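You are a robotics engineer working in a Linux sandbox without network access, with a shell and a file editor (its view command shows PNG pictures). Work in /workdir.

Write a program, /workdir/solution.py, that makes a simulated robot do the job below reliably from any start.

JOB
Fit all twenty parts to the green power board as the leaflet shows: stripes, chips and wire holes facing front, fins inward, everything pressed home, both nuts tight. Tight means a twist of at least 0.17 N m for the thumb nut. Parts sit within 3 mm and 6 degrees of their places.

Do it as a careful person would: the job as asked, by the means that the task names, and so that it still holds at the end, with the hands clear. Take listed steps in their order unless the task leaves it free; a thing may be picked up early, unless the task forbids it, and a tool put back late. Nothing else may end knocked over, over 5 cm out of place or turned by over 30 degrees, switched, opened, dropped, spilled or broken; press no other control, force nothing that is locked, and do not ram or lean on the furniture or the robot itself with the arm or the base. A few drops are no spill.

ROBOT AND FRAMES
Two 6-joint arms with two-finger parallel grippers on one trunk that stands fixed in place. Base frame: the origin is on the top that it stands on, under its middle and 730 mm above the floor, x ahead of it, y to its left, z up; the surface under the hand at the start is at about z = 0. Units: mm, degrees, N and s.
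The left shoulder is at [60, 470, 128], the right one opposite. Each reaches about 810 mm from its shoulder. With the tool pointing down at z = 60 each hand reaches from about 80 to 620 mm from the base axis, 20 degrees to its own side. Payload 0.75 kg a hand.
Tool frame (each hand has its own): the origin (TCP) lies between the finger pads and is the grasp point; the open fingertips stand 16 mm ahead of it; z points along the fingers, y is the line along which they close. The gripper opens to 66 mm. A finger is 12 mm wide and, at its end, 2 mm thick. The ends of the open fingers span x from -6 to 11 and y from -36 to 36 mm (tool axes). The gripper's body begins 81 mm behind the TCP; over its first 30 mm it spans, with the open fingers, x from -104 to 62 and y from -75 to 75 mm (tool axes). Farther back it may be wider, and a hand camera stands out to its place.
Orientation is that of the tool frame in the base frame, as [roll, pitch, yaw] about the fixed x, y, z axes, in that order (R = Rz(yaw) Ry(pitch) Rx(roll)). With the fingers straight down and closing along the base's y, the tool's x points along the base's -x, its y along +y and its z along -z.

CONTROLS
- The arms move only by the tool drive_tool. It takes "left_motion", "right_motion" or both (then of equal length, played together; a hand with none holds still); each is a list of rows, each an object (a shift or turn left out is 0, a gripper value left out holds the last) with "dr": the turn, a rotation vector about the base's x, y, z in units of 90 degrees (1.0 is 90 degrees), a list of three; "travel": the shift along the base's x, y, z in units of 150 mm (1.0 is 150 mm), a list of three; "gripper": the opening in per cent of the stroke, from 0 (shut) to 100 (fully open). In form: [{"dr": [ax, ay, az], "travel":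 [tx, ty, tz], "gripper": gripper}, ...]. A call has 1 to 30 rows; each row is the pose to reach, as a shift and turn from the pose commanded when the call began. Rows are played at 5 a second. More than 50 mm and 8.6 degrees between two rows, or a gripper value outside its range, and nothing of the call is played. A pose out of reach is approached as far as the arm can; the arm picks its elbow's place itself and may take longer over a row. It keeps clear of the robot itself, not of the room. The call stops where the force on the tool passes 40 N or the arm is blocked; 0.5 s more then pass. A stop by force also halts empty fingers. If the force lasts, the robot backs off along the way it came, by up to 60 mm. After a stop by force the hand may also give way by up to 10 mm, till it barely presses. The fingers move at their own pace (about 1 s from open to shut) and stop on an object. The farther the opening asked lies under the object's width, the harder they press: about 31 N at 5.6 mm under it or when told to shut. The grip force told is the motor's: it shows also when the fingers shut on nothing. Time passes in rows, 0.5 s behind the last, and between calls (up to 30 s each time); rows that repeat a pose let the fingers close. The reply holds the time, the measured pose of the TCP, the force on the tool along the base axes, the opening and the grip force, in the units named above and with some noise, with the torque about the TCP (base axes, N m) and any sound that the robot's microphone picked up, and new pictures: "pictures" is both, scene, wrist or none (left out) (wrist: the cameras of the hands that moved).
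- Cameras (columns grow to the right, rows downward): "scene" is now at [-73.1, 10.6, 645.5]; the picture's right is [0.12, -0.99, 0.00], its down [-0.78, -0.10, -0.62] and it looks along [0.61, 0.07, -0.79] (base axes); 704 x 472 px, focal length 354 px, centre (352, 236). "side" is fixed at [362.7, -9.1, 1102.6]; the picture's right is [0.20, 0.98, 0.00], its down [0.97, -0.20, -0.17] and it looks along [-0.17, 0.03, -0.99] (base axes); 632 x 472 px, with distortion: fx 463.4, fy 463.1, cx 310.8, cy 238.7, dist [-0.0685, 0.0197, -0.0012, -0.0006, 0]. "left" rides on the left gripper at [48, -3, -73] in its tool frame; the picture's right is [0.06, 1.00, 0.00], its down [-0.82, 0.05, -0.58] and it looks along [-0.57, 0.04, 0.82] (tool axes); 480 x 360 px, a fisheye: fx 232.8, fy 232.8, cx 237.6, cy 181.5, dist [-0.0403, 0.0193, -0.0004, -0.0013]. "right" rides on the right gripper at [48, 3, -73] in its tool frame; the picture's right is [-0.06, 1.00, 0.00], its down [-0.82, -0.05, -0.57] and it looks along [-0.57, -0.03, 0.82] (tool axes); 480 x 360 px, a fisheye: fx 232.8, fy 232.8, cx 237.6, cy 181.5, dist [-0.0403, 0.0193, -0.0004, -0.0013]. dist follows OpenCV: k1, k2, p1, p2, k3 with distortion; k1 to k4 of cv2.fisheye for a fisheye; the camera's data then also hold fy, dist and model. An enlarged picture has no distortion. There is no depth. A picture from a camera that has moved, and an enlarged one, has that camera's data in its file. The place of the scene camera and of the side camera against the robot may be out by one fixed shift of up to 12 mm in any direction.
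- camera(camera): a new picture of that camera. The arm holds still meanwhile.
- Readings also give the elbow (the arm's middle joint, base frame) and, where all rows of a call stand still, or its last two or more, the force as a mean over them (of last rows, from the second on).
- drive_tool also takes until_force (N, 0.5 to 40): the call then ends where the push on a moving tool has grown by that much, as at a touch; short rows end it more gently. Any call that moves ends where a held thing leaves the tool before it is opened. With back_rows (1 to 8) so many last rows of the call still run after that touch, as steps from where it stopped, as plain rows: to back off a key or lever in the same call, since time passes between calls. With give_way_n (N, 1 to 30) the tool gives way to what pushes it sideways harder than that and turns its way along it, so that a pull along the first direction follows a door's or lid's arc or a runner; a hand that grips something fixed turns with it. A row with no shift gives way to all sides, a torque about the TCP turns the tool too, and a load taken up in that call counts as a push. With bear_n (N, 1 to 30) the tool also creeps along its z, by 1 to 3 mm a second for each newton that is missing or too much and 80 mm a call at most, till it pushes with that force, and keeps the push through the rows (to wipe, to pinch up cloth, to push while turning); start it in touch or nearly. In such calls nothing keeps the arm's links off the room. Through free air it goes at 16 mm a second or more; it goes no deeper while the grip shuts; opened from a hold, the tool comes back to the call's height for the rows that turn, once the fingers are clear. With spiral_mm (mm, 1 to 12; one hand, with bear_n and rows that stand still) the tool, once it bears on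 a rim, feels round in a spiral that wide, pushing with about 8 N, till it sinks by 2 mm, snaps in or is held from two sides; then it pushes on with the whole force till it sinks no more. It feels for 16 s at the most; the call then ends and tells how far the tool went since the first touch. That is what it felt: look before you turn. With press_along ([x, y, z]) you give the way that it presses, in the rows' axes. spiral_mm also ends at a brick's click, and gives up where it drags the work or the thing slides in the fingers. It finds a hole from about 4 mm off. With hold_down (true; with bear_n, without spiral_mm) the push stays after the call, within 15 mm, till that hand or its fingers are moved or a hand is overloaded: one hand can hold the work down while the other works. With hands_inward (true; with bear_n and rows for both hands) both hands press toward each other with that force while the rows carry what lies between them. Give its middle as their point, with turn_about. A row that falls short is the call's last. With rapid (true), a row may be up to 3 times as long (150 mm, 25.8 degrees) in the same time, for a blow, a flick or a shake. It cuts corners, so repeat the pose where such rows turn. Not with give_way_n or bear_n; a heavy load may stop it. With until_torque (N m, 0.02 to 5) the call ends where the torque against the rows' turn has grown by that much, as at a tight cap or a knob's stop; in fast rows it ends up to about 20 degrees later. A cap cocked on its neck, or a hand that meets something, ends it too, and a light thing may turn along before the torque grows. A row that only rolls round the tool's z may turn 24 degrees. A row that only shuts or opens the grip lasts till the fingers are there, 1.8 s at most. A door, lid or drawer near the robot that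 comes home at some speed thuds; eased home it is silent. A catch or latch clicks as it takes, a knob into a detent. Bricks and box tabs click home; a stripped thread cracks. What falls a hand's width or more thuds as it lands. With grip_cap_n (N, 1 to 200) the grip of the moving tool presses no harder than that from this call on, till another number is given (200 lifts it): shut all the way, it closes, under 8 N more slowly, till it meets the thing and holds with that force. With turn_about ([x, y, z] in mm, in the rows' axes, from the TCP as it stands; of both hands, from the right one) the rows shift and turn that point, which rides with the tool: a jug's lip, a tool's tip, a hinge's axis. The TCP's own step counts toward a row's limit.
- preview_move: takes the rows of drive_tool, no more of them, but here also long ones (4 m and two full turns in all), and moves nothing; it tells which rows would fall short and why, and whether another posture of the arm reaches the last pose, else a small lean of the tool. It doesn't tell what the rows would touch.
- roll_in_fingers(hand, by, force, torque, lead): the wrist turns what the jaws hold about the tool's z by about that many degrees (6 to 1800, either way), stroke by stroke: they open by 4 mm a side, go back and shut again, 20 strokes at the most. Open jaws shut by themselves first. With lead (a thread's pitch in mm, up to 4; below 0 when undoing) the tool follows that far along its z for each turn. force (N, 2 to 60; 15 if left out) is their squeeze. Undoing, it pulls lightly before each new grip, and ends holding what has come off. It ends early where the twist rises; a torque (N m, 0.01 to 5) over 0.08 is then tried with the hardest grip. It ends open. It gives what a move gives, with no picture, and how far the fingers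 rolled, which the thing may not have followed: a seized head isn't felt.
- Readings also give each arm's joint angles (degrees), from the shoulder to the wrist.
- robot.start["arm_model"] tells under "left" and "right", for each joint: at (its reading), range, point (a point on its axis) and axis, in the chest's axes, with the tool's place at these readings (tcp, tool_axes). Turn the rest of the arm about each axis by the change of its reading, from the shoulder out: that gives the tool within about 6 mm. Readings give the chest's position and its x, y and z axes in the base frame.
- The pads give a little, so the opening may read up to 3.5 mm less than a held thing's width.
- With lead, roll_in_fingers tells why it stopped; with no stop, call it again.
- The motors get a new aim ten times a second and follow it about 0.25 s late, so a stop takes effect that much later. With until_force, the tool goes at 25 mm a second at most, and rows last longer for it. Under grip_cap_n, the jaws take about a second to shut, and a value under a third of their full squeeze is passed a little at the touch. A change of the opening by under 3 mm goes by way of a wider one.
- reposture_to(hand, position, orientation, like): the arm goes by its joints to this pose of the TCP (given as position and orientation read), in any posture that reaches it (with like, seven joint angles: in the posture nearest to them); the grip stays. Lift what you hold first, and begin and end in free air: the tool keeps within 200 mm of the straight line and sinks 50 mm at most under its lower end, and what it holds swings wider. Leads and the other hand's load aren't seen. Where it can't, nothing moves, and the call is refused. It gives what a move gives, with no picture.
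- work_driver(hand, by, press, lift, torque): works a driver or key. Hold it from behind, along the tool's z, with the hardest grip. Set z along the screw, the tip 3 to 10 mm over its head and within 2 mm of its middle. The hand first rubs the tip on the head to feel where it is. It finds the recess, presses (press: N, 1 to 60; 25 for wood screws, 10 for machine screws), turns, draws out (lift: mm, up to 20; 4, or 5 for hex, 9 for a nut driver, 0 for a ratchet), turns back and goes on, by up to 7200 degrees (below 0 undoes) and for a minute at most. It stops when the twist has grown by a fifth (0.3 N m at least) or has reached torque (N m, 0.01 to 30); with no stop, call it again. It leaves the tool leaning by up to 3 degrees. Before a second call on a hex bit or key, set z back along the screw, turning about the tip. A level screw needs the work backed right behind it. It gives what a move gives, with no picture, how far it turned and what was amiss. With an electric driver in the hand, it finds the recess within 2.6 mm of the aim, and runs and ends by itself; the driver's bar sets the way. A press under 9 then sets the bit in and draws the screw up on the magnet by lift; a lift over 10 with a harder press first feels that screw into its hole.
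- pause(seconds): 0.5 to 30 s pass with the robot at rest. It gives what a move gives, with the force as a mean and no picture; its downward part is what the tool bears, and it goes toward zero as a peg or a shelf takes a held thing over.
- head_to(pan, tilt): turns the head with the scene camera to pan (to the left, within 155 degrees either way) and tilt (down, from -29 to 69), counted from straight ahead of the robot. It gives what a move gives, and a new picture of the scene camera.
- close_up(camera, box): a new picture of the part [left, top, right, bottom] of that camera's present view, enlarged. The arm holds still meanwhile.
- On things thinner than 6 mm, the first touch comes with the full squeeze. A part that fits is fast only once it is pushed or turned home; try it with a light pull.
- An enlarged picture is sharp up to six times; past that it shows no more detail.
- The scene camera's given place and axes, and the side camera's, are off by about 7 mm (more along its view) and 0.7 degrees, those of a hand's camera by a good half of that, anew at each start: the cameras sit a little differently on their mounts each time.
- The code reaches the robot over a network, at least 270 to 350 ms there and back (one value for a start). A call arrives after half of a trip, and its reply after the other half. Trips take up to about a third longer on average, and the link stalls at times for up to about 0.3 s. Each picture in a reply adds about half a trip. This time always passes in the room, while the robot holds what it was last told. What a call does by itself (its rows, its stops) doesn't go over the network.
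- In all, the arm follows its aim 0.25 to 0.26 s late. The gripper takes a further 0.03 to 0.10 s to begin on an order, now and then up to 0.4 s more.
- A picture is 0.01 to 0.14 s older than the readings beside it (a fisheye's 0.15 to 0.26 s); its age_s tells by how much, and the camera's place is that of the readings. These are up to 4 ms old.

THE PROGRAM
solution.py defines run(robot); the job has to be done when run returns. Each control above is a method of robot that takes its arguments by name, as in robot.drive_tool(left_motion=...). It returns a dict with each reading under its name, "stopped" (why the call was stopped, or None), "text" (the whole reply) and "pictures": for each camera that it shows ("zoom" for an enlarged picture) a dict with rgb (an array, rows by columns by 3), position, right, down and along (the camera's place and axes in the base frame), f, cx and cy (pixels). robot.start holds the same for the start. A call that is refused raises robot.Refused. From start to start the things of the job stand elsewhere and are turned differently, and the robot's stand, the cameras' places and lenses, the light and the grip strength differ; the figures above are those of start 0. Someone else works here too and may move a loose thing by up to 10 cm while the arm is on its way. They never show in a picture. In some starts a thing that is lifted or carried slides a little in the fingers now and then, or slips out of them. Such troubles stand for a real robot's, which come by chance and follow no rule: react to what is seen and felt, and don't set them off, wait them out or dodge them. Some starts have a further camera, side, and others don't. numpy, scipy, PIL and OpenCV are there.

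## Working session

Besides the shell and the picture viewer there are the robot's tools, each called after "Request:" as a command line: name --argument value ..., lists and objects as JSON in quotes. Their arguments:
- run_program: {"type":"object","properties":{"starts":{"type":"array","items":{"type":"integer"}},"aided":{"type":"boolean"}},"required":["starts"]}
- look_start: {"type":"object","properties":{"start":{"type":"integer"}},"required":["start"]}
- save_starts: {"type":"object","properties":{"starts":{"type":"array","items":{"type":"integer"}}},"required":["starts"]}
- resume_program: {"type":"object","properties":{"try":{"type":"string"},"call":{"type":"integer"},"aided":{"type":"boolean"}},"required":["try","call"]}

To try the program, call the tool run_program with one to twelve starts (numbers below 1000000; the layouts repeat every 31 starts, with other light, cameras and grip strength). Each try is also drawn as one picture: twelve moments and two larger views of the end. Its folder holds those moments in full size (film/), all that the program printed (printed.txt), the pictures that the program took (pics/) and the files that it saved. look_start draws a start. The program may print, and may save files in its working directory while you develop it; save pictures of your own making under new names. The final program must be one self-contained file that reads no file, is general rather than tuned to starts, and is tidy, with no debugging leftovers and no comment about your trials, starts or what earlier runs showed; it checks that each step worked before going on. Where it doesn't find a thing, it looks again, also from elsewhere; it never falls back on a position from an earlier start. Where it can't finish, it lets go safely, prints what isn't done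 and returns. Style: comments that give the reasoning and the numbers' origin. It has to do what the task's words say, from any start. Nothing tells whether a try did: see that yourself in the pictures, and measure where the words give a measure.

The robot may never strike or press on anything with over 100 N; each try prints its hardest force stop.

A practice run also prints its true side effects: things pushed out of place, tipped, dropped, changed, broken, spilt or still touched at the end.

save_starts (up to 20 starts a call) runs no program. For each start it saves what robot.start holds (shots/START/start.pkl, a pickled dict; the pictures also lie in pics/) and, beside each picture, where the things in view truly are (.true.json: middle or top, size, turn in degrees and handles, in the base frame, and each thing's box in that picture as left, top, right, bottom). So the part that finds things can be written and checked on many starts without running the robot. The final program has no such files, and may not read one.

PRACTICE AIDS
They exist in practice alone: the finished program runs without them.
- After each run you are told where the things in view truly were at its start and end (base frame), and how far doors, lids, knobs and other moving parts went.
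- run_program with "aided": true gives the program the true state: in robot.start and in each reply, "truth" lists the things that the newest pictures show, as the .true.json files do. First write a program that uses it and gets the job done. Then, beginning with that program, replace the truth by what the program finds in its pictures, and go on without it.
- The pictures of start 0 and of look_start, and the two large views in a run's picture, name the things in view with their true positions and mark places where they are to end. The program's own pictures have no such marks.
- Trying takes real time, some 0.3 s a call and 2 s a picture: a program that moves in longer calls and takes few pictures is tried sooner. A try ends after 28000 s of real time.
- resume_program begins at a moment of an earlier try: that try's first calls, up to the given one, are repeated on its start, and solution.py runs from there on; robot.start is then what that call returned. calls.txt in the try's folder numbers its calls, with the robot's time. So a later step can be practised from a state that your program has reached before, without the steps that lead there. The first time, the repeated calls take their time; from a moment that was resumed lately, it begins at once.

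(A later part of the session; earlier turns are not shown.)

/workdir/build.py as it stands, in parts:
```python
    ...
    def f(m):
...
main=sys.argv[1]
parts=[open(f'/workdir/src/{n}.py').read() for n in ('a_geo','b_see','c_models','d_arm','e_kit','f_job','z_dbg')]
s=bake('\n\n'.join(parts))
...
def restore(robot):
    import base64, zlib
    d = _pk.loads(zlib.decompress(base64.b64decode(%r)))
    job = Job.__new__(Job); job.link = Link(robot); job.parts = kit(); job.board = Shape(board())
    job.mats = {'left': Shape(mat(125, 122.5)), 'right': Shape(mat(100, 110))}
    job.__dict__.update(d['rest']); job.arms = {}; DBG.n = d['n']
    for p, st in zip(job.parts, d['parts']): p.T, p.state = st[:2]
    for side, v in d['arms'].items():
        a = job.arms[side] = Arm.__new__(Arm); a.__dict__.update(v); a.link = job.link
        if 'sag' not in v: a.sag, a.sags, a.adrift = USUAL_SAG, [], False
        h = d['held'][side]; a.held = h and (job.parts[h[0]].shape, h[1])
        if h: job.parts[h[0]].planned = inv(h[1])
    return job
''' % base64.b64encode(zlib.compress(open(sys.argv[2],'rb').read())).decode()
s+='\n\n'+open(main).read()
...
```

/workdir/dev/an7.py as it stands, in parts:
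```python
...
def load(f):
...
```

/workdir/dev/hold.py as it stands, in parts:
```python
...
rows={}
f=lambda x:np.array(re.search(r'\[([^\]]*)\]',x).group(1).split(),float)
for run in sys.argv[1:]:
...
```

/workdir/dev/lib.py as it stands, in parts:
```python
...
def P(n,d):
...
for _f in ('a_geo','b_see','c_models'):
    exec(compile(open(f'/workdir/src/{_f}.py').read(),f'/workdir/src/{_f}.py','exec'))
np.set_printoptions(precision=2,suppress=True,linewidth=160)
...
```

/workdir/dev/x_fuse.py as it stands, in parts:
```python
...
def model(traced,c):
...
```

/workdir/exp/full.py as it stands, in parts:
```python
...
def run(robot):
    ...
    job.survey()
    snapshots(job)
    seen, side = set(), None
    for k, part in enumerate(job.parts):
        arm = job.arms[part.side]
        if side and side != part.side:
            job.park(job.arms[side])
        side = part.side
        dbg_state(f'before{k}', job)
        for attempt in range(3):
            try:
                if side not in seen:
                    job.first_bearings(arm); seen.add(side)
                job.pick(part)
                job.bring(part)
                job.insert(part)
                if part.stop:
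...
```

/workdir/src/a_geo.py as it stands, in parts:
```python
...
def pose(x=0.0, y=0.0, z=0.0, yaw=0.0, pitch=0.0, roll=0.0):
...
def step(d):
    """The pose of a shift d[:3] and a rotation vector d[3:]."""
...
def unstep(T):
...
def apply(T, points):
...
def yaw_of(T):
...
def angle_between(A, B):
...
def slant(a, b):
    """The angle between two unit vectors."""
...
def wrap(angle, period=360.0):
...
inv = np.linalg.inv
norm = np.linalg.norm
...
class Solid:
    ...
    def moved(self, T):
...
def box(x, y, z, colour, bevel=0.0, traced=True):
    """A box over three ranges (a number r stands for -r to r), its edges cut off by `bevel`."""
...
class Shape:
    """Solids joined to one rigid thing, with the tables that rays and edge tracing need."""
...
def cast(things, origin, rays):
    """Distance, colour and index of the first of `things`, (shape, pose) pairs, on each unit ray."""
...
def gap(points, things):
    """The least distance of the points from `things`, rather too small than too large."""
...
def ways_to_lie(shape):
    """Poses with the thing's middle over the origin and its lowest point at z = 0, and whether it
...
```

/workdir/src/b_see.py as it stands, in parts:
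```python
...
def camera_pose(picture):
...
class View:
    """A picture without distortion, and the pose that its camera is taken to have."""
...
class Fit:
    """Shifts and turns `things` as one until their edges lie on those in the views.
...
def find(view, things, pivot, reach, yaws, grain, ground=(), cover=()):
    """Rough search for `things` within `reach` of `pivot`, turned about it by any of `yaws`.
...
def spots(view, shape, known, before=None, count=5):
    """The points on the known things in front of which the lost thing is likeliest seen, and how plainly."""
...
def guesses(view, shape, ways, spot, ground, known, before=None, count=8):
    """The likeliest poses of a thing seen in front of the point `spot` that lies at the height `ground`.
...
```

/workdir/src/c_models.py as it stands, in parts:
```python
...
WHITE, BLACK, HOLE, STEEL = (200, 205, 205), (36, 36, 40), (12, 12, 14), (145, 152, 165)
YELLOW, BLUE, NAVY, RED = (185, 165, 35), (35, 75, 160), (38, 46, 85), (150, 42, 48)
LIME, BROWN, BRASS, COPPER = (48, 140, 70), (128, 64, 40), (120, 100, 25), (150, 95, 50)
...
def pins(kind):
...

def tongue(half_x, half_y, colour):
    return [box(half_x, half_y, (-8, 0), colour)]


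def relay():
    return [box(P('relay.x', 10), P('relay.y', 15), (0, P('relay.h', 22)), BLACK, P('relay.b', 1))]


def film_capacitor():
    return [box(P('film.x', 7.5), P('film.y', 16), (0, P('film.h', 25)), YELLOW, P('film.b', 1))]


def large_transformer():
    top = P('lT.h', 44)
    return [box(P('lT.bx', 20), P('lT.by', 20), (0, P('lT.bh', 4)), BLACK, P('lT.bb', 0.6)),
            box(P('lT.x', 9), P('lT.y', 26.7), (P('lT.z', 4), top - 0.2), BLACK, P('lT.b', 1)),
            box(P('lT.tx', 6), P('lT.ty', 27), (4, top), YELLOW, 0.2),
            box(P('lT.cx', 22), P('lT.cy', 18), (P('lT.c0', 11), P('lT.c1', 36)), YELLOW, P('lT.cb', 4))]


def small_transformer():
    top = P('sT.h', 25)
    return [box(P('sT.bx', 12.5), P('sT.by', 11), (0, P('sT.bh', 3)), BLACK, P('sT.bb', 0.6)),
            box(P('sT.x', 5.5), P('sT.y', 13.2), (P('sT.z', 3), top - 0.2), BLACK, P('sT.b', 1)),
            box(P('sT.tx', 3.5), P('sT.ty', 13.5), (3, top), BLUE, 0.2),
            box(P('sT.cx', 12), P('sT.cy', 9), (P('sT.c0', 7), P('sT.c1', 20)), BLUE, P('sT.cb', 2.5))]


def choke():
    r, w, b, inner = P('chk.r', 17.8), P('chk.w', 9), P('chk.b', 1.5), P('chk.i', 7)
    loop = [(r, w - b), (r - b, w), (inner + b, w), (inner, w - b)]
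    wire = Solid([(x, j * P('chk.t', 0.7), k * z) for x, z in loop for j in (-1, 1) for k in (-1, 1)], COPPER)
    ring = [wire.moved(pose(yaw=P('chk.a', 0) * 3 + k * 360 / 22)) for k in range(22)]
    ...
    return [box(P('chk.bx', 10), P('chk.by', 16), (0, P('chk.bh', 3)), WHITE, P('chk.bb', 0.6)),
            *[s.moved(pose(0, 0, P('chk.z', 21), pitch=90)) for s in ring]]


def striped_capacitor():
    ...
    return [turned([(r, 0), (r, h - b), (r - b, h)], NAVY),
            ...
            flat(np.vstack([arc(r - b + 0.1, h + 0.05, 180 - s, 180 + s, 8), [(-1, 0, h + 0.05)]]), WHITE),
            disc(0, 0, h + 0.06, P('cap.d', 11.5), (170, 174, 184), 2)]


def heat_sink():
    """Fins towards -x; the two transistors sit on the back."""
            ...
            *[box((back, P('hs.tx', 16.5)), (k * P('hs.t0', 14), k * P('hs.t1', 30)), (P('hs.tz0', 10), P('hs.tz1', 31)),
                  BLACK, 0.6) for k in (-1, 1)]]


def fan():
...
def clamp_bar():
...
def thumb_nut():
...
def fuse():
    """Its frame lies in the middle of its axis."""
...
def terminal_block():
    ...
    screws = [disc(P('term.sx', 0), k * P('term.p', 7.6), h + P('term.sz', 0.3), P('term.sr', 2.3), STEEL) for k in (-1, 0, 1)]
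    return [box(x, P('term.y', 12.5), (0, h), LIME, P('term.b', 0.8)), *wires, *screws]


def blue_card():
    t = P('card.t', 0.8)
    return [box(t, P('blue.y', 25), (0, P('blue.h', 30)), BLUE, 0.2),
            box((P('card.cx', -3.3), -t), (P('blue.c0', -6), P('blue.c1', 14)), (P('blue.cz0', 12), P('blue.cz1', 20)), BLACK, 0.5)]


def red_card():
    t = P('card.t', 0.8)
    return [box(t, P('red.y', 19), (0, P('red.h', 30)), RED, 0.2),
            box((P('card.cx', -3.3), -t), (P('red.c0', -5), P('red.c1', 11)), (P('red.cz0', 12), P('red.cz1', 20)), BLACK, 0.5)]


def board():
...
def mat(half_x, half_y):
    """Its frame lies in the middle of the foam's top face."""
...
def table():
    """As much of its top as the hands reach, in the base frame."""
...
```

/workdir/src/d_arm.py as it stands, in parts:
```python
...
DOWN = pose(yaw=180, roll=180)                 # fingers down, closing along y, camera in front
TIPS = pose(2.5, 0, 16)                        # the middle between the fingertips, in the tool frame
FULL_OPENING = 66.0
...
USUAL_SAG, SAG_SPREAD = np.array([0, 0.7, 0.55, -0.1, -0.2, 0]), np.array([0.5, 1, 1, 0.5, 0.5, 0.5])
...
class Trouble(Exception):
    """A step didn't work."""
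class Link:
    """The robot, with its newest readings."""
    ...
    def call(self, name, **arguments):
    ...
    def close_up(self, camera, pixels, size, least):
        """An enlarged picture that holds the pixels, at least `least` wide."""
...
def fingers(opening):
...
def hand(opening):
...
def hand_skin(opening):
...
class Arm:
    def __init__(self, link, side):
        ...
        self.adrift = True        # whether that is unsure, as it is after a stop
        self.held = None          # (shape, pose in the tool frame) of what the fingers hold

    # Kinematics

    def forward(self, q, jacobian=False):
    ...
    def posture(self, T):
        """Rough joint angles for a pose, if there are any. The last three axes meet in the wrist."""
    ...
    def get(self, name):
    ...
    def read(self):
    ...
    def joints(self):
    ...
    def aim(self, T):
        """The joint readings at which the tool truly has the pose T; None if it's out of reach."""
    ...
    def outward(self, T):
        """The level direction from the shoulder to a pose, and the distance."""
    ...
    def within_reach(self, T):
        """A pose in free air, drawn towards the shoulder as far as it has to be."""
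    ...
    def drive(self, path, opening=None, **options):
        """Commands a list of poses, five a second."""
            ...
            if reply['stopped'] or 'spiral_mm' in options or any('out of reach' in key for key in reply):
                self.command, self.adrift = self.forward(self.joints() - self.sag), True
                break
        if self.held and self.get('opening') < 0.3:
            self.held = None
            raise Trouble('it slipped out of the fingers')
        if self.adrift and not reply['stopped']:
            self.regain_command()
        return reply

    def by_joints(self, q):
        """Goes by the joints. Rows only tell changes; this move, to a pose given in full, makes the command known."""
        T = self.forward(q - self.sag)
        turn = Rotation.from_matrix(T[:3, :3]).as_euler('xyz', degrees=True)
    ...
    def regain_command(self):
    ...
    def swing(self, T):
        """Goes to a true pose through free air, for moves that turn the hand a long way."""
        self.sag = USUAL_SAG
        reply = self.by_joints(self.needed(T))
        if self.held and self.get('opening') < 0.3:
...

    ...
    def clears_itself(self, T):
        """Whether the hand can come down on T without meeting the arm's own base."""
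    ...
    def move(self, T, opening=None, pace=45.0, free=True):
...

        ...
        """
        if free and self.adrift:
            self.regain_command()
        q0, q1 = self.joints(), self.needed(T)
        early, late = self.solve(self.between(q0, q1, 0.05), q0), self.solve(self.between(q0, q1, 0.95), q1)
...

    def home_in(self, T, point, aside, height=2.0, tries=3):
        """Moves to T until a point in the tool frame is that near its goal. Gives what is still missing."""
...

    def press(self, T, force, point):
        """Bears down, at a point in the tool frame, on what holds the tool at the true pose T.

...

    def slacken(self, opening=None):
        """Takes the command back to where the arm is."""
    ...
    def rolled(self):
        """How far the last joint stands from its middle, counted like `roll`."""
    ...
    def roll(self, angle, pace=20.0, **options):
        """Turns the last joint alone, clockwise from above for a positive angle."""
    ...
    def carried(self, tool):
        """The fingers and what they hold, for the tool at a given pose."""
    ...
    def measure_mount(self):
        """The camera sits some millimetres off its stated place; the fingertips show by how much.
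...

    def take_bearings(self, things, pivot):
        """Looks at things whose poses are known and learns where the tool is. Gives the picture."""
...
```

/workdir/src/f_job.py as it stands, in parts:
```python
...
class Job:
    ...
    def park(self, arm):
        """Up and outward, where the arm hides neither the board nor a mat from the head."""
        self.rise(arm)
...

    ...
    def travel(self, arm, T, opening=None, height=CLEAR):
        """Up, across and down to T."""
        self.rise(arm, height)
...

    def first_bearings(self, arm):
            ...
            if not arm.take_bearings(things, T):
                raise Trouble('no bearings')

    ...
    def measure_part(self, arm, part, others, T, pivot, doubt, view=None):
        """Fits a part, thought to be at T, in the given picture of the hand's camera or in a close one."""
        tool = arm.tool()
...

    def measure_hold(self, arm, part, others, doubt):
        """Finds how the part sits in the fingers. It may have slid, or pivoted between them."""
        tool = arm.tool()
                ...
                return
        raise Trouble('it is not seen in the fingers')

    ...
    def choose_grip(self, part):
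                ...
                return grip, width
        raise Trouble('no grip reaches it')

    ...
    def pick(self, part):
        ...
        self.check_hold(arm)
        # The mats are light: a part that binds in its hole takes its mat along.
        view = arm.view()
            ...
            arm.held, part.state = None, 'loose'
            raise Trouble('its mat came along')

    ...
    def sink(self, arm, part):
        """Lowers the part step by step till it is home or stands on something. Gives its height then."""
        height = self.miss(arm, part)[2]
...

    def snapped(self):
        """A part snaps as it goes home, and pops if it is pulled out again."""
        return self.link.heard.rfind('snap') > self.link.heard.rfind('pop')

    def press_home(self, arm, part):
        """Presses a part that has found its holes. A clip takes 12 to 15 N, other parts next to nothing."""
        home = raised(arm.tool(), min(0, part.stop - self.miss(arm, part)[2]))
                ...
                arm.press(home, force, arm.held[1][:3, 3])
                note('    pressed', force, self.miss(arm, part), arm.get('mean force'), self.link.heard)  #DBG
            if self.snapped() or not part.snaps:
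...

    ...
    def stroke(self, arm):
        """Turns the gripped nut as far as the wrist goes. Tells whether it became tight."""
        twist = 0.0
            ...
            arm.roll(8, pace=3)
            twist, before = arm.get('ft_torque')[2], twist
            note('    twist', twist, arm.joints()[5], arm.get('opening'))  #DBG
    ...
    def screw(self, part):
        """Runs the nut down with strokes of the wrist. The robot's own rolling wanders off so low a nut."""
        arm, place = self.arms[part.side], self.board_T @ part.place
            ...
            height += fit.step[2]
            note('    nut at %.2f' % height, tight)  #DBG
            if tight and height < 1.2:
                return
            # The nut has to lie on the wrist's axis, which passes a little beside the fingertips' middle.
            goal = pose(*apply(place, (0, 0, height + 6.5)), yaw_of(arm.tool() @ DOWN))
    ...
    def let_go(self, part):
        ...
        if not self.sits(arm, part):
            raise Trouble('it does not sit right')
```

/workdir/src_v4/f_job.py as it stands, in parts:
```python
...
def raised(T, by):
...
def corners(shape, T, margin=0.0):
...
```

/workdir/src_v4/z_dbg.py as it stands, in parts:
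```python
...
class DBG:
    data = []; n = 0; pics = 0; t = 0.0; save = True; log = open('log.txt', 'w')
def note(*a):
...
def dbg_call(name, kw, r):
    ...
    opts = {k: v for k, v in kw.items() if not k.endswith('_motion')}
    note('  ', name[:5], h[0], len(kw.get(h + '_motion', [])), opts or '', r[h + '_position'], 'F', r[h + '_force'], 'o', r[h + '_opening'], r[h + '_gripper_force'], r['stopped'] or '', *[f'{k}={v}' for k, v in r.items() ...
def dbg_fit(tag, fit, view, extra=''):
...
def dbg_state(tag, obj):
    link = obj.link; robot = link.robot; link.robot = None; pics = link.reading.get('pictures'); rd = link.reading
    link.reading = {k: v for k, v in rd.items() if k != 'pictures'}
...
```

View /workdir/tmp/m.png

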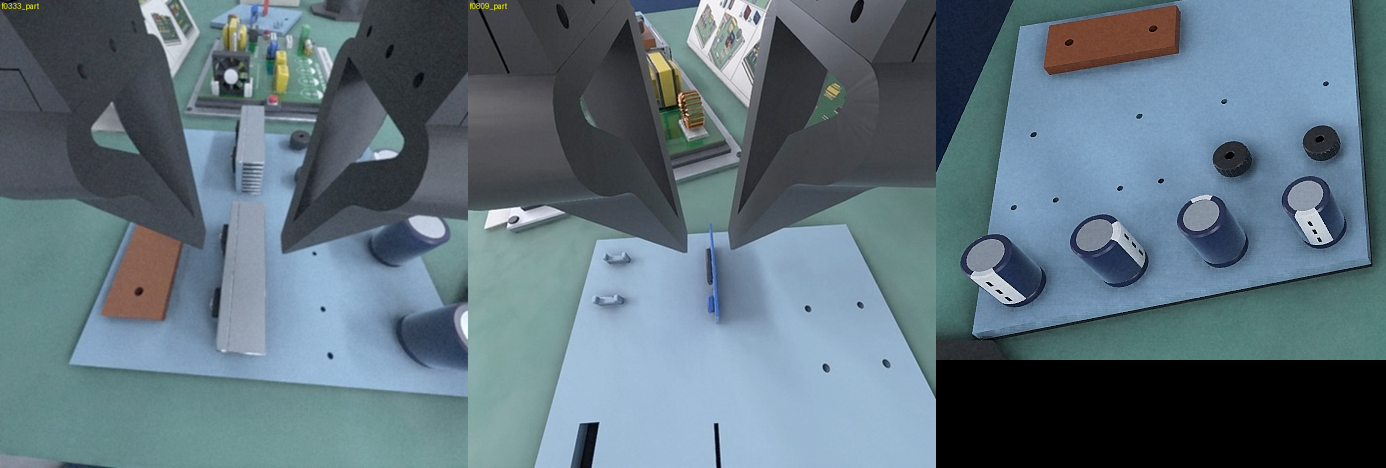

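```bash
cd /workdir; python - <<'E'
p='src/d_arm.py'; s=open(p).read()
def rep(a,b,n=1):
    global s
    assert s.count(a)>=1,a
    s=s.replace(a,b,n)
rep('''                self.command, self.adrift = self.forward(self.joints() - self.sag), True
                break
        if self.held and self.get('opening') < 0.3:
            self.held = None
            raise Trouble('it slipped out of the fingers')
        if self.adrift and not reply['stopped']:
            self.regain_command()
        return reply
''','''                self.command, self.adrift = self.forward(self.joints() - self.sag), True
                if not reply['stopped']:
                    self.regain_command()
                break
        self.check_hold()
        return reply

    def check_hold(self):
        if self.held and self.get('opening') < 0.3:
            self.held = None
            raise Trouble('it slipped out of the fingers')
''')
rep('''        if self.held and self.get('opening') < 0.3:
            self.held = None
            raise Trouble('it slipped out of the fingers')
        if reply['stopped']:
''','''        self.check_hold()
        if reply['stopped']:
''')
rep('''        self.held = None          # (shape, pose in the tool frame) of what the fingers hold
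''','''        self.held = None          # (shape, pose in the tool frame) of what the fingers hold
        self.parked = self.meets = False         # whether it is out of the way, or at the other hand
''')
rep('''        if free and self.adrift:
            self.regain_command()
''','''        self.parked = False
        if free and self.adrift:
            self.regain_command()
''')
rep('''        self.sag = USUAL_SAG
        reply = self.by''','''        self.sag, self.parked = USUAL_SAG, False
        reply = self.by''')
open(p,'w').write(s)

p='src/c_models.py'; s=open(p).read()
rep("(0, P('relay.h', 22)), BLACK, P('relay.b', 1))]","(0, P('relay.h', 22)), BLACK, P('relay.b', 1)), *pins('relay')]")
rep("YELLOW, P('film.b', 1))]","YELLOW, P('film.b', 1)), *pins('film')]")
rep("YELLOW, P('lT.cb', 4))]","YELLOW, P('lT.cb', 4)), *pins('large')]")
rep("BLUE, P('sT.cb', 2.5))]","BLUE, P('sT.cb', 2.5)), *pins('small')]")
rep("pitch=90)) for s in ring]]","pitch=90)) for s in ring], *pins('choke')]")
rep("(170, 174, 184), 2)]","(170, 174, 184), 2), *pins('striped')]")
rep("BLACK, 0.6) for k in (-1, 1)]]","BLACK, 0.6) for k in (-1, 1)], *pins('sink')]")
rep("*wires, *screws]","box(P('term.tx', 4), P('term.ty', 9.5), (P('term.tz', -8), 0), LIME), *wires, *screws]")
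rep("(0, P('blue.h', 30)), BLUE, 0.2),","(0, P('blue.h', 30)), BLUE, 0.2), box(t, P('blue.ty', 21), (-8, 0), BLUE),")
rep("(0, P('red.h', 30)), RED, 0.2),","(0, P('red.h', 30)), RED, 0.2), box(t, P('red.ty', 15), (-8, 0), RED),")
rep('''def tongue(half_x, half_y, colour):
    return [box(half_x, half_y, (-8, 0), colour)]


''','')
open(p,'w').write(s)
E
cat > src/e_kit.py <<'E'
# ------------------------------------------------------------------------------------------------
# The twenty parts, in the leaflet's order
# ------------------------------------------------------------------------------------------------

def pinch(width, turn, z, x=0.0, y=0.0):
    """A width between the fingers and where it is: the middle, with y the line along which they close."""
    return width, pose(x, y, z, turn)


def upright_pinch(width, z, y=0.0):
    """A pinch from the part's top to its bottom."""
    return width, pose(0, y, z, roll=90)


def grip_at(frame, lean):
    """The tool's pose for a pinch. Leaning towards its camera, the hand reaches farther."""
    return frame @ pose(pitch=-lean) @ DOWN @ inv(TIPS)


class Part:
    """One part and how it is handled.

    side     the side of its mat
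    rest     its pose on its mat, as the kit is packed
    place    its pose on the board
    pinches  where it is held for fitting, the best first; low, since it can pivot between the fingers
    holds    where else it can be held, to pick it up as it lies or to hand it over
    twins    turns that leave it the same thing
    doubles  turns after which it only looks much the same
    travel   how far it goes down from the first touch to its place
    snaps    whether it is heard to snap in
    stop     how far over its place it comes to rest when pressed: a nut is screwed down the rest
    """

    def __init__(self, name, solids, side, rest, place, pinches, holds, twins=(), doubles=(),
                 travel=6.0, snaps=False, stop=0.0):
        self.name, self.shape, self.side, self.rest, self.place = name, Shape(solids), side, rest, place
        self.pinches, self.holds, self.twins, self.doubles = pinches, holds, [np.eye(4), *twins], doubles
        self.travel, self.snaps, self.stop = travel, snaps, stop
        self.top = self.shape.points[:, 2].max()
        # It is 'packed' in its mat, 'stray' elsewhere, 'lost', 'held', 'set' at its place or 'fitted'.
        self.state, self.T = 'packed', None
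        self.tried = []           # the hand's poses at earlier picks


def kit():
    half = [pose(yaw=180)]
    turns = [pose(yaw=a) for a in range(30, 360, 30)]

    def around(middle, **turn):
        return pose(z=middle) @ pose(**turn) @ pose(z=-middle)

    film = dict(pinches=[pinch(32, 0, 9), pinch(15, 90, 9), pinch(32, 0, 18), pinch(15, 90, 18)], twins=half,
                holds=[pinch(32, 0, z) for z in (8, 13, 18)] + [pinch(15, 90, 13, y=y) for y in (-9, 0, 9)])
    sink = dict(pinches=[pinch(24, 90, 24)], doubles=[around(21, roll=180)],
                holds=[pinch(24, 90, 21, y=y) for y in (-38, 0, 38)] + [upright_pinch(41.6, 21, y) for y in (-22, 0, 22)])
    nut = dict(pinches=[pinch(23, turn, 6) for turn in (135, 90, 0, 45)], twins=turns, travel=11.5, stop=4.5,
               holds=[pinch(23, turn, 11) for turn in range(0, 180, 15)] + [upright_pinch(16, 8)])
    cap = dict(pinches=[pinch(30, turn, z) for z in (12, 30) for turn in (90, 60, 120, 30, 150, 0)], doubles=turns,
               holds=[pinch(30, turn, z) for z in (10, 22, 34) for turn in range(0, 180, 15)], travel=6.5, snaps=True)

    def card(length):
        # It is pinched on its chip; lying flat, it can only be taken by its edges.
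        return dict(pinches=[pinch(5, 90, 20, x=-1.6)], doubles=half, travel=8, snaps=True,
                    holds=[pinch(5, 90, 21, x=-1.6), upright_pinch(44, 14)] + [pinch(length, 0, z) for z in (9, 18, 27)])

    caps = [(-95.3, 0, -11), (-31.4, 180, 31), (32.3, 90, 73), (96.1, 0, 115)]
    return [
        Part('relay', relay(), 'right', pose(-78, -81), pose(28, -109),
             [pinch(30, 0, 8), pinch(20, 90, 8), pinch(30, 0, 15), pinch(20, 90, 15)],
             [pinch(30, 0, z) for z in (7, 11, 15)] + [pinch(20, 90, 11, y=y) for y in (-8, 0, 8)], doubles=half),
        Part('small transformer', small_transformer(), 'right', pose(-12, -84.5), pose(-12, -16),
             [pinch(27, 0, 11), pinch(24, 90, 11), pinch(27, 0, 18)],
             [pinch(27, 0, 12), pinch(27, 0, 19), pinch(24, 90, 14)], half),
        Part('right film capacitor', film_capacitor(), 'left', pose(-37, 25.5), pose(-22, 42), **film),
        Part('left film capacitor', film_capacitor(), 'left', pose(-37, 94.6), pose(-22, 100), **film),
        Part('terminal block', terminal_block(), 'right', pose(-78, -4), pose(-80, -118, 10),
             [pinch(24, 0, 5), pinch(14, 90, 5), pinch(24, 0, 11)],
             [pinch(24, 0, z) for z in (5, 10)] + [pinch(14, 90, 8, y=y) for y in (-6, 0, 6)], doubles=half, travel=8, snaps=True),
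        Part('fuse', fuse(), 'right', pose(-78, 77, 12), pose(-82, -64, 9.2), [pinch(9.6, 90, -4)],
             [(10, pose(y=y, pitch=a) @ pose(yaw=90)) for y in (-13, 0, 13) for a in range(0, 180, 30)],
             [pose(pitch=a) @ pose(yaw=b) for a in range(0, 360, 10) for b in (0, 180)][1:], travel=7, snaps=True),
        Part('ring choke', choke(), 'right', pose(66, -52, yaw=-90), pose(74, -109), [pinch(18, 90, 10), pinch(36, 0, 20)],
             [pinch(36, 0, 22)] + [pinch(18, 90, z, y=y) for y, z in ((0, 10), (0, 34), (-12, 22), (12, 22))], half),
        Part('large transformer', large_transformer(), 'right', pose(66, 36), pose(62, -36), [pinch(41.5, 90, 21), pinch(54, 0, 24)],
             [pinch(41.5, 90, 24, y=y) for y in (-7, 0, 7)] + [pinch(54, 0, z) for z in (16, 24, 32)], half),
        Part('fan', fan(), 'left', pose(93, -71, yaw=-90), pose(50, 125), [pinch(50, 90, 24), pinch(15, 0, 28)],
             [pinch(50, 90, z) for z in (13, 25, 37)] + [pinch(15, 0, 25)] + [upright_pinch(50, 25)],
             [around(25, pitch=a) @ pose(yaw=b) for a in (0, 90, 180, 270) for b in (0, 180)][1:], travel=17.5),
        Part('rear heat sink', heat_sink(), 'left', pose(21.2, 65.5), pose(74, 60), **sink),
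        Part('front heat sink', heat_sink(), 'left', pose(21.2, -65.5), pose(26, 60, yaw=180), **sink),
        Part('clamp bar', clamp_bar(), 'left', pose(93, 50), pose(50, 60, 42), [pinch(40, 90, 2.5)],
             [pinch(40, 90, 4.5, y=y) for y in (-25, 0, 25)] + [upright_pinch(9, 4.5, y) for y in (-18, 0, 18)],
             [around(4.5, roll=a) @ pose(yaw=b) for a in (0, 180) for b in (0, 180)][1:], travel=20.5),
        Part('right thumb nut', thumb_nut(), 'left', pose(-37, -99), pose(50, 30, 51), **nut),
        Part('left thumb nut', thumb_nut(), 'left', pose(-37, -39), pose(50, 90, 51), **nut),
        *[Part(f'striped capacitor {k + 1}', striped_capacitor(), 'left', pose(-98, y, yaw=yaw), pose(-70, to), **cap)
          for k, (y, yaw, to) in enumerate(caps)],
        Part('red card', red_card(), 'right', pose(-14, -12.2, yaw=180), pose(-47, -94, 10), **card(39.6)),
        Part('blue card', blue_card(), 'right', pose(-10.4, 72.2), pose(-14, -100, 10), **card(51.6)),
    ]
E
cat > src/f_bench.py <<'E'
# ------------------------------------------------------------------------------------------------
# What stands where. All poses are in one world frame: the base frame as the head's camera sees it,
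# levelled on the board.
# ------------------------------------------------------------------------------------------------

BOARD_HEIGHT, MAT_HEIGHT = 22.0, 14.0          # top faces of the board and of the foam, over the table


class Bench:
    """The three supports, that is the board and the left and the right mat, and the parts on them."""

    def __init__(self, link):
        self.link, self.parts = link, kit()
        self.shapes = {'board': Shape(board()), 'left': Shape(mat(125, 122.5)), 'right': Shape(mat(100, 110))}
        self.table = Shape(table()), np.eye(4)
        self.T = {}
        self.head = self.eye = None
        self.first_views = []     # the table as it was at first

    def place(self, part):
        return self.T['board'] @ part.place

    def on(self, support, but=None):
        """A support and its parts. The board's own print is a better guide than parts that have play."""
        if support == 'board':
            parts = [(p.shape.blank, p.T) for p in self.parts if p.state == 'fitted' and p is not but]
        else:
            parts = [(p.shape, p.T) for p in self.parts if p.state == 'packed' and p.side == support and p is not but]
        return [(self.shapes[support], self.T[support]), *parts]

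    def everything(self, but=None):
        return [thing for support in self.T for thing in self.on(support, but)] + [self.table]

    def nearest(self, point):
        return min(self.T, key=lambda support: norm(self.T[support][:2, 3] - point[:2]))

    def ground(self, point):
        """The height of the support or the table under a point."""
        things = [(self.shapes[support], T) for support, T in self.T.items()]
        return max(0.0, 200 - cast(things, np.r_[point[:2], 200], np.array([[0, 0, -1.0]]))[0][0])

    def view(self, points):
        """An enlarged picture of the head's camera that holds the points."""
        p = apply(inv(self.eye), points)
        pixels = self.head['f'] * p[:, :2] / p[:, 2:] + (self.head['cx'], self.head['cy'])
        return View(self.link.close_up('scene', pixels, self.head['size'], self.head['size'] / 6), self.eye)

    def overview(self):
        return [self.view([(x, y + side, 0) for x in (90, 560) for side in (-200, 200)]) for y in (340, 0, -340)]

    def search(self, things, about, reach, yaws, doubt):
        """The pose of a group of things that stands within `reach` of the pose `about`."""
        def placed(T):
            return [(shape, T @ own) for shape, own in things]

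        view = self.view(corners(things[0][0], about, reach) * (1, 1, 0))
        for _, move in find(view, placed(about), about, reach, yaws, 3.0)[:3]:
            T = move @ about
            close = self.view(np.vstack([corners(shape, own, 8) for shape, own in placed(T)]))
            fit = Fit([close], placed(T), [], T, doubt)
            dbg_fit('search', fit, close)  #DBG
            if fit.quality > 0.55:
                return fit.move @ T
        raise Trouble('the board or a mat is not seen')

    def survey(self, tilt):
        picture = self.link.call('head_to', pan=0, tilt=tilt)['pictures']['scene']
        self.head = {k: picture[k] for k in ('f', 'cx', 'cy')} | {'size': np.array(picture['rgb'].shape[1::-1])}
        self.eye = camera_pose(picture)
        T = self.search([(self.shapes['board'], np.eye(4))], pose(340, 40, BOARD_HEIGHT), 110, range(-12, 13, 4),
                        [3, 3, 10, 1, 1, 2])
        # The head's camera errs mostly along its view, and the board is level at a known height.
        ray = T[:3, 3] - self.eye[:3, 3]
        self.T['board'] = pose(*(T[:3, 3] + ray * (BOARD_HEIGHT - T[2, 3]) / ray[2]), yaw_of(T))
        self.eye = self.T['board'] @ inv(T) @ self.eye
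        for side, y in (('left', 385), ('right', -290)):
            self.find_mat(side, pose(330, y, MAT_HEIGHT), 140, 48)
        self.first_views = self.overview()
        note('board', {k: unstep(v) for k, v in self.T.items()})  #DBG

    def find_mat(self, side, about, reach, turn):
        packed = [p for p in self.parts if p.side == side and p.state == 'packed']
        things = [(self.shapes[side], np.eye(4))] + [(p.shape, p.rest) for p in packed]
        T = self.search(things, about, reach, range(-turn, turn + 1, 4), [3, 3, 0.5, 0.1, 0.1, 3])
        self.T[side] = pose(*T[:2, 3], MAT_HEIGHT, yaw_of(T))
        for part in packed:
            part.T = self.T[side] @ part.rest

    def sightings(self, part):
        """Places at which the head seems to see a lost part, the plainest first."""
        known = self.everything(part)
        gone = [(p.shape, p.first) for p in self.parts if p.state != 'packed']
        found = [spot for view, first in zip(self.overview(), self.first_views)
                 for spot in spots(view, part.shape, known, (first, gone), 4)]
        points = [point for _, point in sorted(found, key=lambda spot: -spot[0])]
        return [p for k, p in enumerate(points) if all(norm(p - other) > 20 for other in points[:k])]
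E
sed -i "s/        gone = \[(p.shape, p.first) for p in self.parts if p.state != 'packed'\]/        gone = [(p.shape, self.T[p.side] @ p.rest) for p in self.parts if p.state != 'packed']/" src/f_bench.py
cat > src/g_plan.py <<'E'
# ------------------------------------------------------------------------------------------------
# Choosing grips. A route is a list of grips: the first picks the part up and the last fits it.
# Usually they are one. A part that lies on its side is turned upright by handing it over.
# Costs are weighed so that a millimetre of missing room counts 2 and ten degrees of lean count 1.
# ------------------------------------------------------------------------------------------------

CLEAR = 108.0              # height at which things cross the table; the highest part ends at 90
MEETING = (200, 0, 220)    # where the hands meet: over the bare table in front of the board
LEANS = (0, 8, -8, 15, -15, 22, -22, 30, -30, 38, -38, 45, -45)

# `pose` is the tool's in the part's frame; `twin` is the turn of the part that the grip takes for upright.
Grip = collections.namedtuple('Grip', 'cost arm pose width opening twin', defaults=[np.eye(4)])


def cheapest(grips):
    return sorted((grip for grip in grips if grip.cost < np.inf), key=lambda grip: grip.cost)


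def opened(width, play=14):
    return round(min(width + play, FULL_OPENING))


def embraces(part, grip, width):
    """Whether the fingertips are the first of the hand to meet the part."""
    return gap(apply(grip, hand_skin(round(width + 2))), [(part.shape, np.eye(4))]) > 0


def strain(arm, tool, opening, things):
    """The cost of having the hand at a pose among the things."""
    q = arm.aim(tool)
    if q is None or arm.aim(raised(tool, 25)) is None or abs(q[5]) > 168 or abs(q[3]) > 110:
        return np.inf
    points = apply(tool, hand_skin(opening))
    room, body = gap(points, things), points[hand_skin(opening)[:, 2] < -60, 2].min()
    # A straight elbow or wrist makes the hand hard to steer; a low body may meet what has no model.
    return np.inf if room <= 0 else (2 * max(0, 5 - room) + 0.2 * max(0, 50 - q[2]) + 0.3 * max(0, 30 - q[4])
                                     + 0.02 * max(0, abs(q[5]) - 90) + 0.2 * max(0, 55 - body))


def fitting_grips(part, arms, bench):
    grips = []
    for (rank, (width, frame)), half in itertools.product(enumerate(part.pinches), (0, 180)):
        # A nut has to turn about the wrist's axis. Other parts are tipped a little by a leaning hand's push.
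        for lean in (0,) if part.stop else LEANS:
            grip = grip_at(frame @ pose(yaw=half), lean)
            for arm in arms if embraces(part, grip, width) else ():
                cost = strain(arm, bench.place(part) @ grip, opened(width, 8), bench.on('board', part))
                grips.append(Grip(cost + 1.5 * rank + 0.07 * abs(lean), arm, grip, width, opened(width)))
    # A packed part is kept the way round that it came, if that can be done.
    extra = [0] + [8 * (part.state == 'packed')] * len(part.twins)
    return cheapest(g._replace(cost=g.cost + cost, pose=twin @ g.pose, twin=twin)
                    for g in cheapest(grips) for twin, cost in zip(part.twins, extra))


def holding_grips(part, arms):
    """Grips from all sides. The tips go 2 mm past the middle where there is room, which holds round things better."""
    grips = []
    for (width, frame), half, lean in itertools.product(part.holds, (0, 180), range(0, 360, 15)):
        for depth, cost in ((2, 0), (0, 1)):
            grip = grip_at(frame @ pose(yaw=half), lean) @ pose(z=depth)
            if embraces(part, grip, width):
                cost += 0.08 * norm(frame[:3, 3] - part.shape.middle)
                grips += [Grip(cost, arm, grip, width, opened(width)) for arm in arms]
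    return grips


def as_pick(grip, part, things):
    """The grip, with the cost of picking the part up with it added."""
    tool = part.T @ grip.pose
    tilt, askew = slant(tool[:3, 2], (0, 0, -1)), abs(90 - slant(tool[:3, 1], (0, 0, 1)))
    if tilt > 50:
        return grip._replace(cost=np.inf)
    cost, opening = min((strain(grip.arm, tool, opened(grip.width, play), things) + extra, opened(grip.width, play))
                        for play, extra in ((14, 0), (8, 3)))
    repeats = sum(norm(T[:3, 3] - tool[:3, 3]) < 12 and angle_between(T, tool) < 20 for T in part.tried)
    return grip._replace(cost=grip.cost + cost + 0.03 * tilt + 0.05 * askew + 3 * repeats, opening=opening)


def crowding(a, b):
    """The cost of two hands' holding a part together, while either of them opens."""
    room = 30.0
    for one, other in ((a, b), (b, a)):
        shut = round(other.width)
        room = min(room, gap(apply(one.pose, hand_skin(one.opening)), [(hand(shut), other.pose)]),
                   gap(apply(other.pose, hand_skin(shut)), [(hand(one.opening), one.pose)]))
        if room < 3:
            return np.inf
    return max(0, 9 - room)


def partner(grip, others):
    """The best grip of the other hand to hold the part together with this one, with the cost of that added."""
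    angles = np.degrees(np.arccos(np.clip([g.pose[:3, 2] @ grip.pose[:3, 2] for g in others], -1, 1)))
    facing = cheapest(g._replace(cost=g.cost + 0.04 * (180 - angle))
                      for g, angle in zip(others, angles) if angle > 100 and g.arm is not grip.arm)
    tried = (g._replace(cost=g.cost + crowding(grip, g)) for g in facing[:40])
    return next(iter(cheapest(itertools.islice((g for g in tried if g.cost < np.inf), 3))), None)


def routes(part, arms, bench):
    """The routes for a part, those with the fewest hand-overs first and of them the cheapest."""
    def ranked(found):
        return sorted((route for route in found if all(route)), key=lambda route: sum(grip.cost for grip in route))

    things, ends = bench.everything(part), fitting_grips(part, arms, bench)
    yield from ([grip] for grip in cheapest(as_pick(grip, part, things) for grip in ends))
    holds = holding_grips(part, arms)
    starts = cheapest(as_pick(grip, part, things) for grip in holds)
    yield from ranked([start, partner(start, ends)] for start in starts[:80])[:20]
    middles = [(grip, start) for grip in holds if grip.cost < 1.5 and (start := partner(grip, starts))]
    middles = sorted(middles, key=lambda pair: pair[0].cost + pair[1].cost)[:150]
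    yield from ranked([start, grip, partner(grip, ends)] for grip, start in middles)[:20]


def meeting(part, hands):
    """A pose of the part at which two hands, given as (arm, tool's pose in the part's frame), both reach it well."""
    across = sum(arm.sense * grip[:3, 2] for arm, grip in hands)
    level = step(np.r_[0, 0, 0, Rotation.align_vectors([[0, 1, 0]], [across])[0].as_rotvec(degrees=True)])
    best, least = None, np.inf
    for spin, yaw in itertools.product(range(0, 360, 15), (0, -20, 20)):
        T, cost = pose(*MEETING, yaw, spin) @ level @ pose(*-part.shape.middle), 0.0
        for (arm, grip), back in itertools.product(hands, (0, 80)):
            tool = T @ grip @ pose(z=-back)
            q = arm.aim(tool)
            if q is None or max(abs(q[3]), abs(q[5])) > 160 or apply(tool, hand_skin(40))[:, 2].min() < CLEAR:
                cost = np.inf
                break
            cost += 0.02 * abs(q[3]) + 0.01 * abs(q[5]) + 0.3 * max(0, 35 - q[4]) + 0.3 * max(0, q[4] - 110)
        if cost < least:
            best, least = T, cost
    return best
E
git -C /workdir status >/dev/null 2>&1; mv src/f_job.py src_v4/f_job_last.py
cat > src/h_job.py <<'E'
# ------------------------------------------------------------------------------------------------
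# The hands' work
# ------------------------------------------------------------------------------------------------

ROLL = 150.0               # how far the wrist rolls either way in a stroke; its stops lie at 175
TIGHT = 0.24               # N m beyond the wrist's friction: 0.17 is asked for, and the fingers slip from about 0.3


class Hands:
    """Getting about, and measuring parts with the hands' cameras."""

    def __init__(self, robot):
        self.link = Link(robot)
        self.arms = {side: Arm(self.link, side) for side in ('left', 'right')}
        self.bench = Bench(self.link)

    def dump(self):  #DBG
        return dict(arms={s: {k: v for k, v in a.__dict__.items() if k not in ('link', 'held')} for s, a in self.arms.items()}, held={s: a.held and ([p.shape for p in self.bench.parts].index(a.held[0]), a.held[1]) for s, a in self.arms.items()}, parts=[(p.T, p.state, p.tried) for p in self.bench.parts], bench={k: getattr(self.bench, k) for k in ('T', 'head', 'eye')}, views=[dbg_pack(v) for v in self.bench.first_views] if DBG.views else [], n=DBG.n)  #DBG

    def lowest(self, arm, tool):
        return min(apply(T, shape.points)[:, 2].min() if k else (T @ TIPS)[2, 3] - 4
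                   for k, (shape, T) in enumerate(arm.carried(tool)))

    def rise(self, arm):
        """Gets the hand into free air."""
        if arm.meets:
            arm.meets = False
            if not arm.held:
                arm.move(arm.tool() @ pose(z=-70), pace=15, free=False)
            arm.swing(pose(270, -270 * arm.sense, 230) @ DOWN)
        tool = arm.tool()
        short = CLEAR - self.lowest(arm, tool)
        if short > 8:
            arm.move(arm.within_reach(raised(tool, short + 4)), pace=25)

    def travel(self, arm, T, opening=None):
        """Up, across and down to T."""
        self.rise(arm)
        short = CLEAR - self.lowest(arm, T)
        if short > 8:
            arm.move(arm.within_reach(raised(T, short)), opening)
            arm.move(arm.within_reach(T), pace=25)
        else:
            arm.move(arm.within_reach(T), opening)

    def park(self, arm):
        """Up and outward, where the arm hides neither the board nor a mat from the head."""
        if not arm.parked:
            self.rise(arm)
            arm.move(pose(350, -500 * arm.sense, 280) @ DOWN, opening=40)
            arm.parked = True

    def call_up(self, arm):
        """Clears the way for an arm. The first time, it looks at the board and at its mat from high up."""
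        for other in self.arms.values():
            if other is not arm:
                self.park(other)
        if len(arm.fixes) < 2:
            self.rise(arm)
            for support, aside in (('board', pose(-40, -60 * arm.sense)), (arm.side, pose())):
                T = self.bench.T[support] @ aside
                for shift in ((-40, 0, 160), (-70, 20, 190)):
                    arm.move(pose(*(T[:3, 3] + shift)) @ DOWN, opening=FULL_OPENING)
                    if arm.take_bearings(self.bench.on(support), T):
                        break
                else:
                    raise Trouble('no bearings')

    def bearings(self, arm, support, near, but=None):
        view = arm.take_bearings(self.bench.on(support, but), pose(*near[:2, 3], self.bench.T[support][2, 3]))
        if not view:
            raise Trouble('no bearings')
        return view

    def measure_part(self, arm, part, others, T, pivot, doubt, view=None):
        """Fits a part, thought to be at T, in the given picture of the hand's camera or in a close one."""
        tool = arm.tool()
        view = view or arm.view(apply(inv(tool), corners(part.shape, T, 4)))
        fit = Fit([view], [(part.shape, T)], others + arm.carried(tool)[:1], pivot, doubt)
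        dbg_fit('part', fit, view)  #DBG
        return fit

    def measure_hold(self, arm, part, others, doubt):
        """Finds how the part sits in the fingers. It may have slid, or pivoted between them."""
        tool = arm.tool()
        T = tool @ arm.held[1]
        view = arm.view(apply(inv(tool), corners(part.shape, T, 6)))
        arm.check_hold()
        for doubt in (doubt, [2.5, 1, 5, 2, 6, 2], [3, 1, 8, 2, 16, 2], [5, 2, 6, 8, 10, 8]):
            fit = self.measure_part(arm, part, others, T, tool @ TIPS, doubt, view)
            if fit.quality > 0.55:
                arm.held = (part.shape, inv(tool) @ fit.move @ T)
                note('  hold', unstep(inv(TIPS) @ arm.held[1] @ part.planned @ TIPS))  #DBG
                return view
        raise Trouble('it is not seen in the fingers')

    def seat(self, arm, part, height):
        """How far the part stands off its place, as a step; None if it isn't seen there.

        Its holes leave it little play but in height: it is about that high, or stands on its pins.
        """
        place = self.bench.place(part)
        view, others = self.bearings(arm, 'board', place, part), self.bench.on('board', part)
        fits = [(self.measure_part(arm, part, others, raised(place, h), place, [0.5, 0.5, 2, 2, 2, 2], view), h)
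                for h in (height, height + 5)]
        fit, height = max(fits, key=lambda pair: pair[0].quality)
        note('  SITS' if arm.held else 'RESULT', part.name, 'q%.2f' % fit.quality, fit.step + (0, 0, height, 0, 0, 0))  #DBG
        return fit.step + (0, 0, height, 0, 0, 0) if fit.quality > 0.55 else None

    def sits(self, arm, part, height=0.0):
        off = self.seat(arm, part, height)
        return off is not None and norm(off[:2]) < 2 and off[2] < height + 2.3 and norm(off[3:]) < 5


class Searching(Hands):
    """Finding a part that has fallen or been moved."""

    def candidates(self, view, part, spot, ways):
        """Poses that the part may have near a spot, fitted to the view; the likeliest first."""
        known, ground = self.bench.everything(part), self.bench.ground(spot)
        usual = (self.bench.T[part.side] @ part.rest, self.bench.place(part))
        poses = [T for T in usual if norm(T[:2, 3] - spot[:2]) < 25 + part.shape.radius]
        # It may also lie on top of other parts.
        for height in (ground, spot[2]) if spot[2] > ground + 12 else (ground,):
            poses += guesses(view, part.shape, ways, spot, height, known)
        return self.refined([view], part, poses, [2, 2, 2, 7, 7, 7])

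    def refined(self, views, part, poses, doubt):
        known = self.bench.everything(part)
        fits = [(Fit(views, [(part.shape, T)], known, pose(*apply(T, part.shape.middle)), doubt), T) for T in poses]
        return sorted(((fit, fit.move @ T) for fit, T in fits), key=lambda pair: -pair[0].score)

    def hover(self, point, height):
        """Brings the nearer hand over a point, and lets it take bearings if a support is in view."""
        arm = min(self.arms.values(), key=lambda arm: arm.outward(pose(*point))[1])
        self.call_up(arm)
        self.travel(arm, pose(*point[:2], height) @ DOWN, FULL_OPENING)
        with contextlib.suppress(Trouble):
            self.bearings(arm, self.bench.nearest(point + (60, 0, 0)), pose(*point))
        return arm

    def examine(self, part, view, spot, ways):
        """Tells whether the part lies at a spot of a view. A hand's camera has to bear it out from above."""
        found = self.candidates(view, part, spot, ways)
        dbg_fit('guess', found[0][0], view)  #DBG
        if max(fit.quality for fit, _ in found) < 0.4:
            return False
        middle = apply(found[0][1], part.shape.middle)
        arm = self.hover(middle, CLEAR + 22)
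        close = arm.view(apply(inv(arm.tool()), corners(part.shape, found[0][1], part.shape.radius)))
        poses = [T for _, T in found[:4] + self.candidates(close, part, middle * (1, 1, 0), ways)[:4]]
        poses = [T for _, T in self.refined([view, close], part, poses, [3, 3, 4, 5, 5, 5])[:2]]
        poses += [poses[0] @ turn for turn in part.doubles]
        fit, T = self.refined([view, close], part, poses, [1, 1, 1, 3, 3, 3])[0]
        dbg_fit('found', Fit([close], [(part.shape, T)], self.bench.everything(part), T, [.5] * 6), close, np.r_[fit.quality, fit.score, apply(T, part.shape.middle), T[2, :3]])  #DBG
        if fit.quality < 0.55 or fit.count < 50:
            return False
        part.T, part.state = T, 'stray'
        for state, usual, rise in (('packed', self.bench.T[part.side] @ part.rest, 0), ('set', self.bench.place(part), part.stop)):
            # Its pins or its thread hold it if it stands this near; all turns of a nut are alike.
            offs = [unstep(inv(usual) @ T @ twin) for twin in part.twins]
            if any(norm(off[:2]) < 2.5 and off[2] < rise + 2.3 and norm(off[3:5]) < 5 and abs(off[5]) < 16 for off in offs):
                part.T, part.state = raised(usual, max(0, offs[0][2]) if rise else 0), state
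        note('FOUND', part.name, part.state, unstep(part.T))  #DBG
        return True

    def locate(self, part):
        """Looks with the head, and then with the hands behind whatever may hide the part from it."""
        bench, ways = self.bench, ways_to_lie(part.shape)
        for arm in self.arms.values():
            self.park(arm)
        for side in self.arms:
            with contextlib.suppress(Trouble):
                bench.find_mat(side, bench.T[side], 50, 20)
        spots_seen = bench.sightings(part)[:5]
        note('SPOTS', np.array(spots_seen).round().tolist())  #DBG
        views = [bench.view(spot + (20 + 1.5 * part.shape.radius) * np.vstack([np.eye(3), -np.eye(3)])) for spot in spots_seen]
        if any(self.examine(part, view, spot, ways) for view, spot in zip(views, spots_seen)):
            return
        stations = [bench.T['board'][:3, 3] + (x, y, 0) for x in (-190, -50, 80) for y in (-230, -80, 80, 230)]
        stations += [bench.T[side][:3, 3] + (x, 0, 0) for side in self.arms for x in (-110, 50)]
        for point in sorted(stations, key=lambda point: norm(point[:2] - part.T[:2, 3])):
            arm = self.hover(point, 200)
            known = bench.everything(part) + arm.carried(arm.tool())
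            near = [spot for _, spot in spots(arm.view(), part.shape, known, count=3) if norm(spot[:2] - point[:2]) < 160]
            views = [arm.view(apply(inv(arm.tool()), corners(part.shape, pose(*spot), 20))) for spot in near]
            if any(self.examine(part, view, spot, ways) for view, spot in zip(views, near)):
                return
        raise Trouble('it is nowhere to be seen')


class Fetching(Searching):
    """Getting a part into a grip that suits its place."""

    def choose_route(self, part):
        for route in routes(part, self.arms.values(), self.bench):
            pairs = [[(grip.arm, grip.pose) for grip in pair] for pair in zip(route, route[1:])]
            if all(meeting(part, pair) is not None for pair in pairs) and route[0].arm.clears_itself(part.T @ route[0].pose):
                twin = route[-1].twin
                part.T = part.T @ twin
                note('GRIP', part.name, [(g.arm.side, round(g.cost, 1), g.width, unstep(inv(twin) @ g.pose @ TIPS @ inv(DOWN)).round().tolist()) for g in route])  #DBG
                return [grip._replace(pose=inv(twin) @ grip.pose) for grip in route]
        raise Trouble('no grip reaches it')

    def sight(self, arm, part):
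        """Looks at the part that is to be picked. In its mat it can only be shifted and turned a little."""
        if part.state == 'packed':
            view = self.bearings(arm, part.side, part.T)
            fit = self.measure_part(arm, part, self.bench.on(part.side, part), part.T, part.T, [1.5, 1.5, 0.3, 0.2, 0.2, 2], view)
        else:
            with contextlib.suppress(Trouble):
                self.bearings(arm, self.bench.nearest(part.T[:3, 3]), part.T)
            middle = pose(*apply(part.T, part.shape.middle))
            fit = self.measure_part(arm, part, self.bench.everything(part), part.T, middle, [2.5, 2.5, 2.5, 2, 2, 2])
        if fit.quality < 0.55:
            raise Trouble('it is not where it was')
        part.T = fit.move @ part.T

    def shut_on(self, arm, part, T, grip):
        """Grips the part that stands at T. The fingers draw it into line, but not along their faces."""
        arm.grip(0)
        note('  shut', unstep(inv(T @ grip.pose @ TIPS) @ arm.tool() @ TIPS), 'width', grip.width, arm.get('opening'))  #DBG
        if not max(0.3, grip.width - 6) < arm.get('opening') < grip.width + 3:
            arm.grip(grip.opening)
            raise Trouble('the fingers did not get it')
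        off = unstep(inv(T @ grip.pose @ TIPS) @ arm.tool() @ TIPS) * (1, 0, 1, 0, 1, 0)
        arm.held, part.state = (part.shape, inv(grip.pose @ TIPS @ step(off) @ inv(TIPS))), 'held'
        part.planned = grip.pose  #DBG

    def pick(self, part, grip):
        arm, tips, packed = grip.arm, TIPS[:3, 3], part.state == 'packed'
        tool = part.T @ grip.pose
        part.tried.append(tool)
        # The hand comes down as steeply as it can with a finger on either side.
        up = (0, 0, 1) - tool[2, 1] * tool[:3, 1]
        up /= norm(up)
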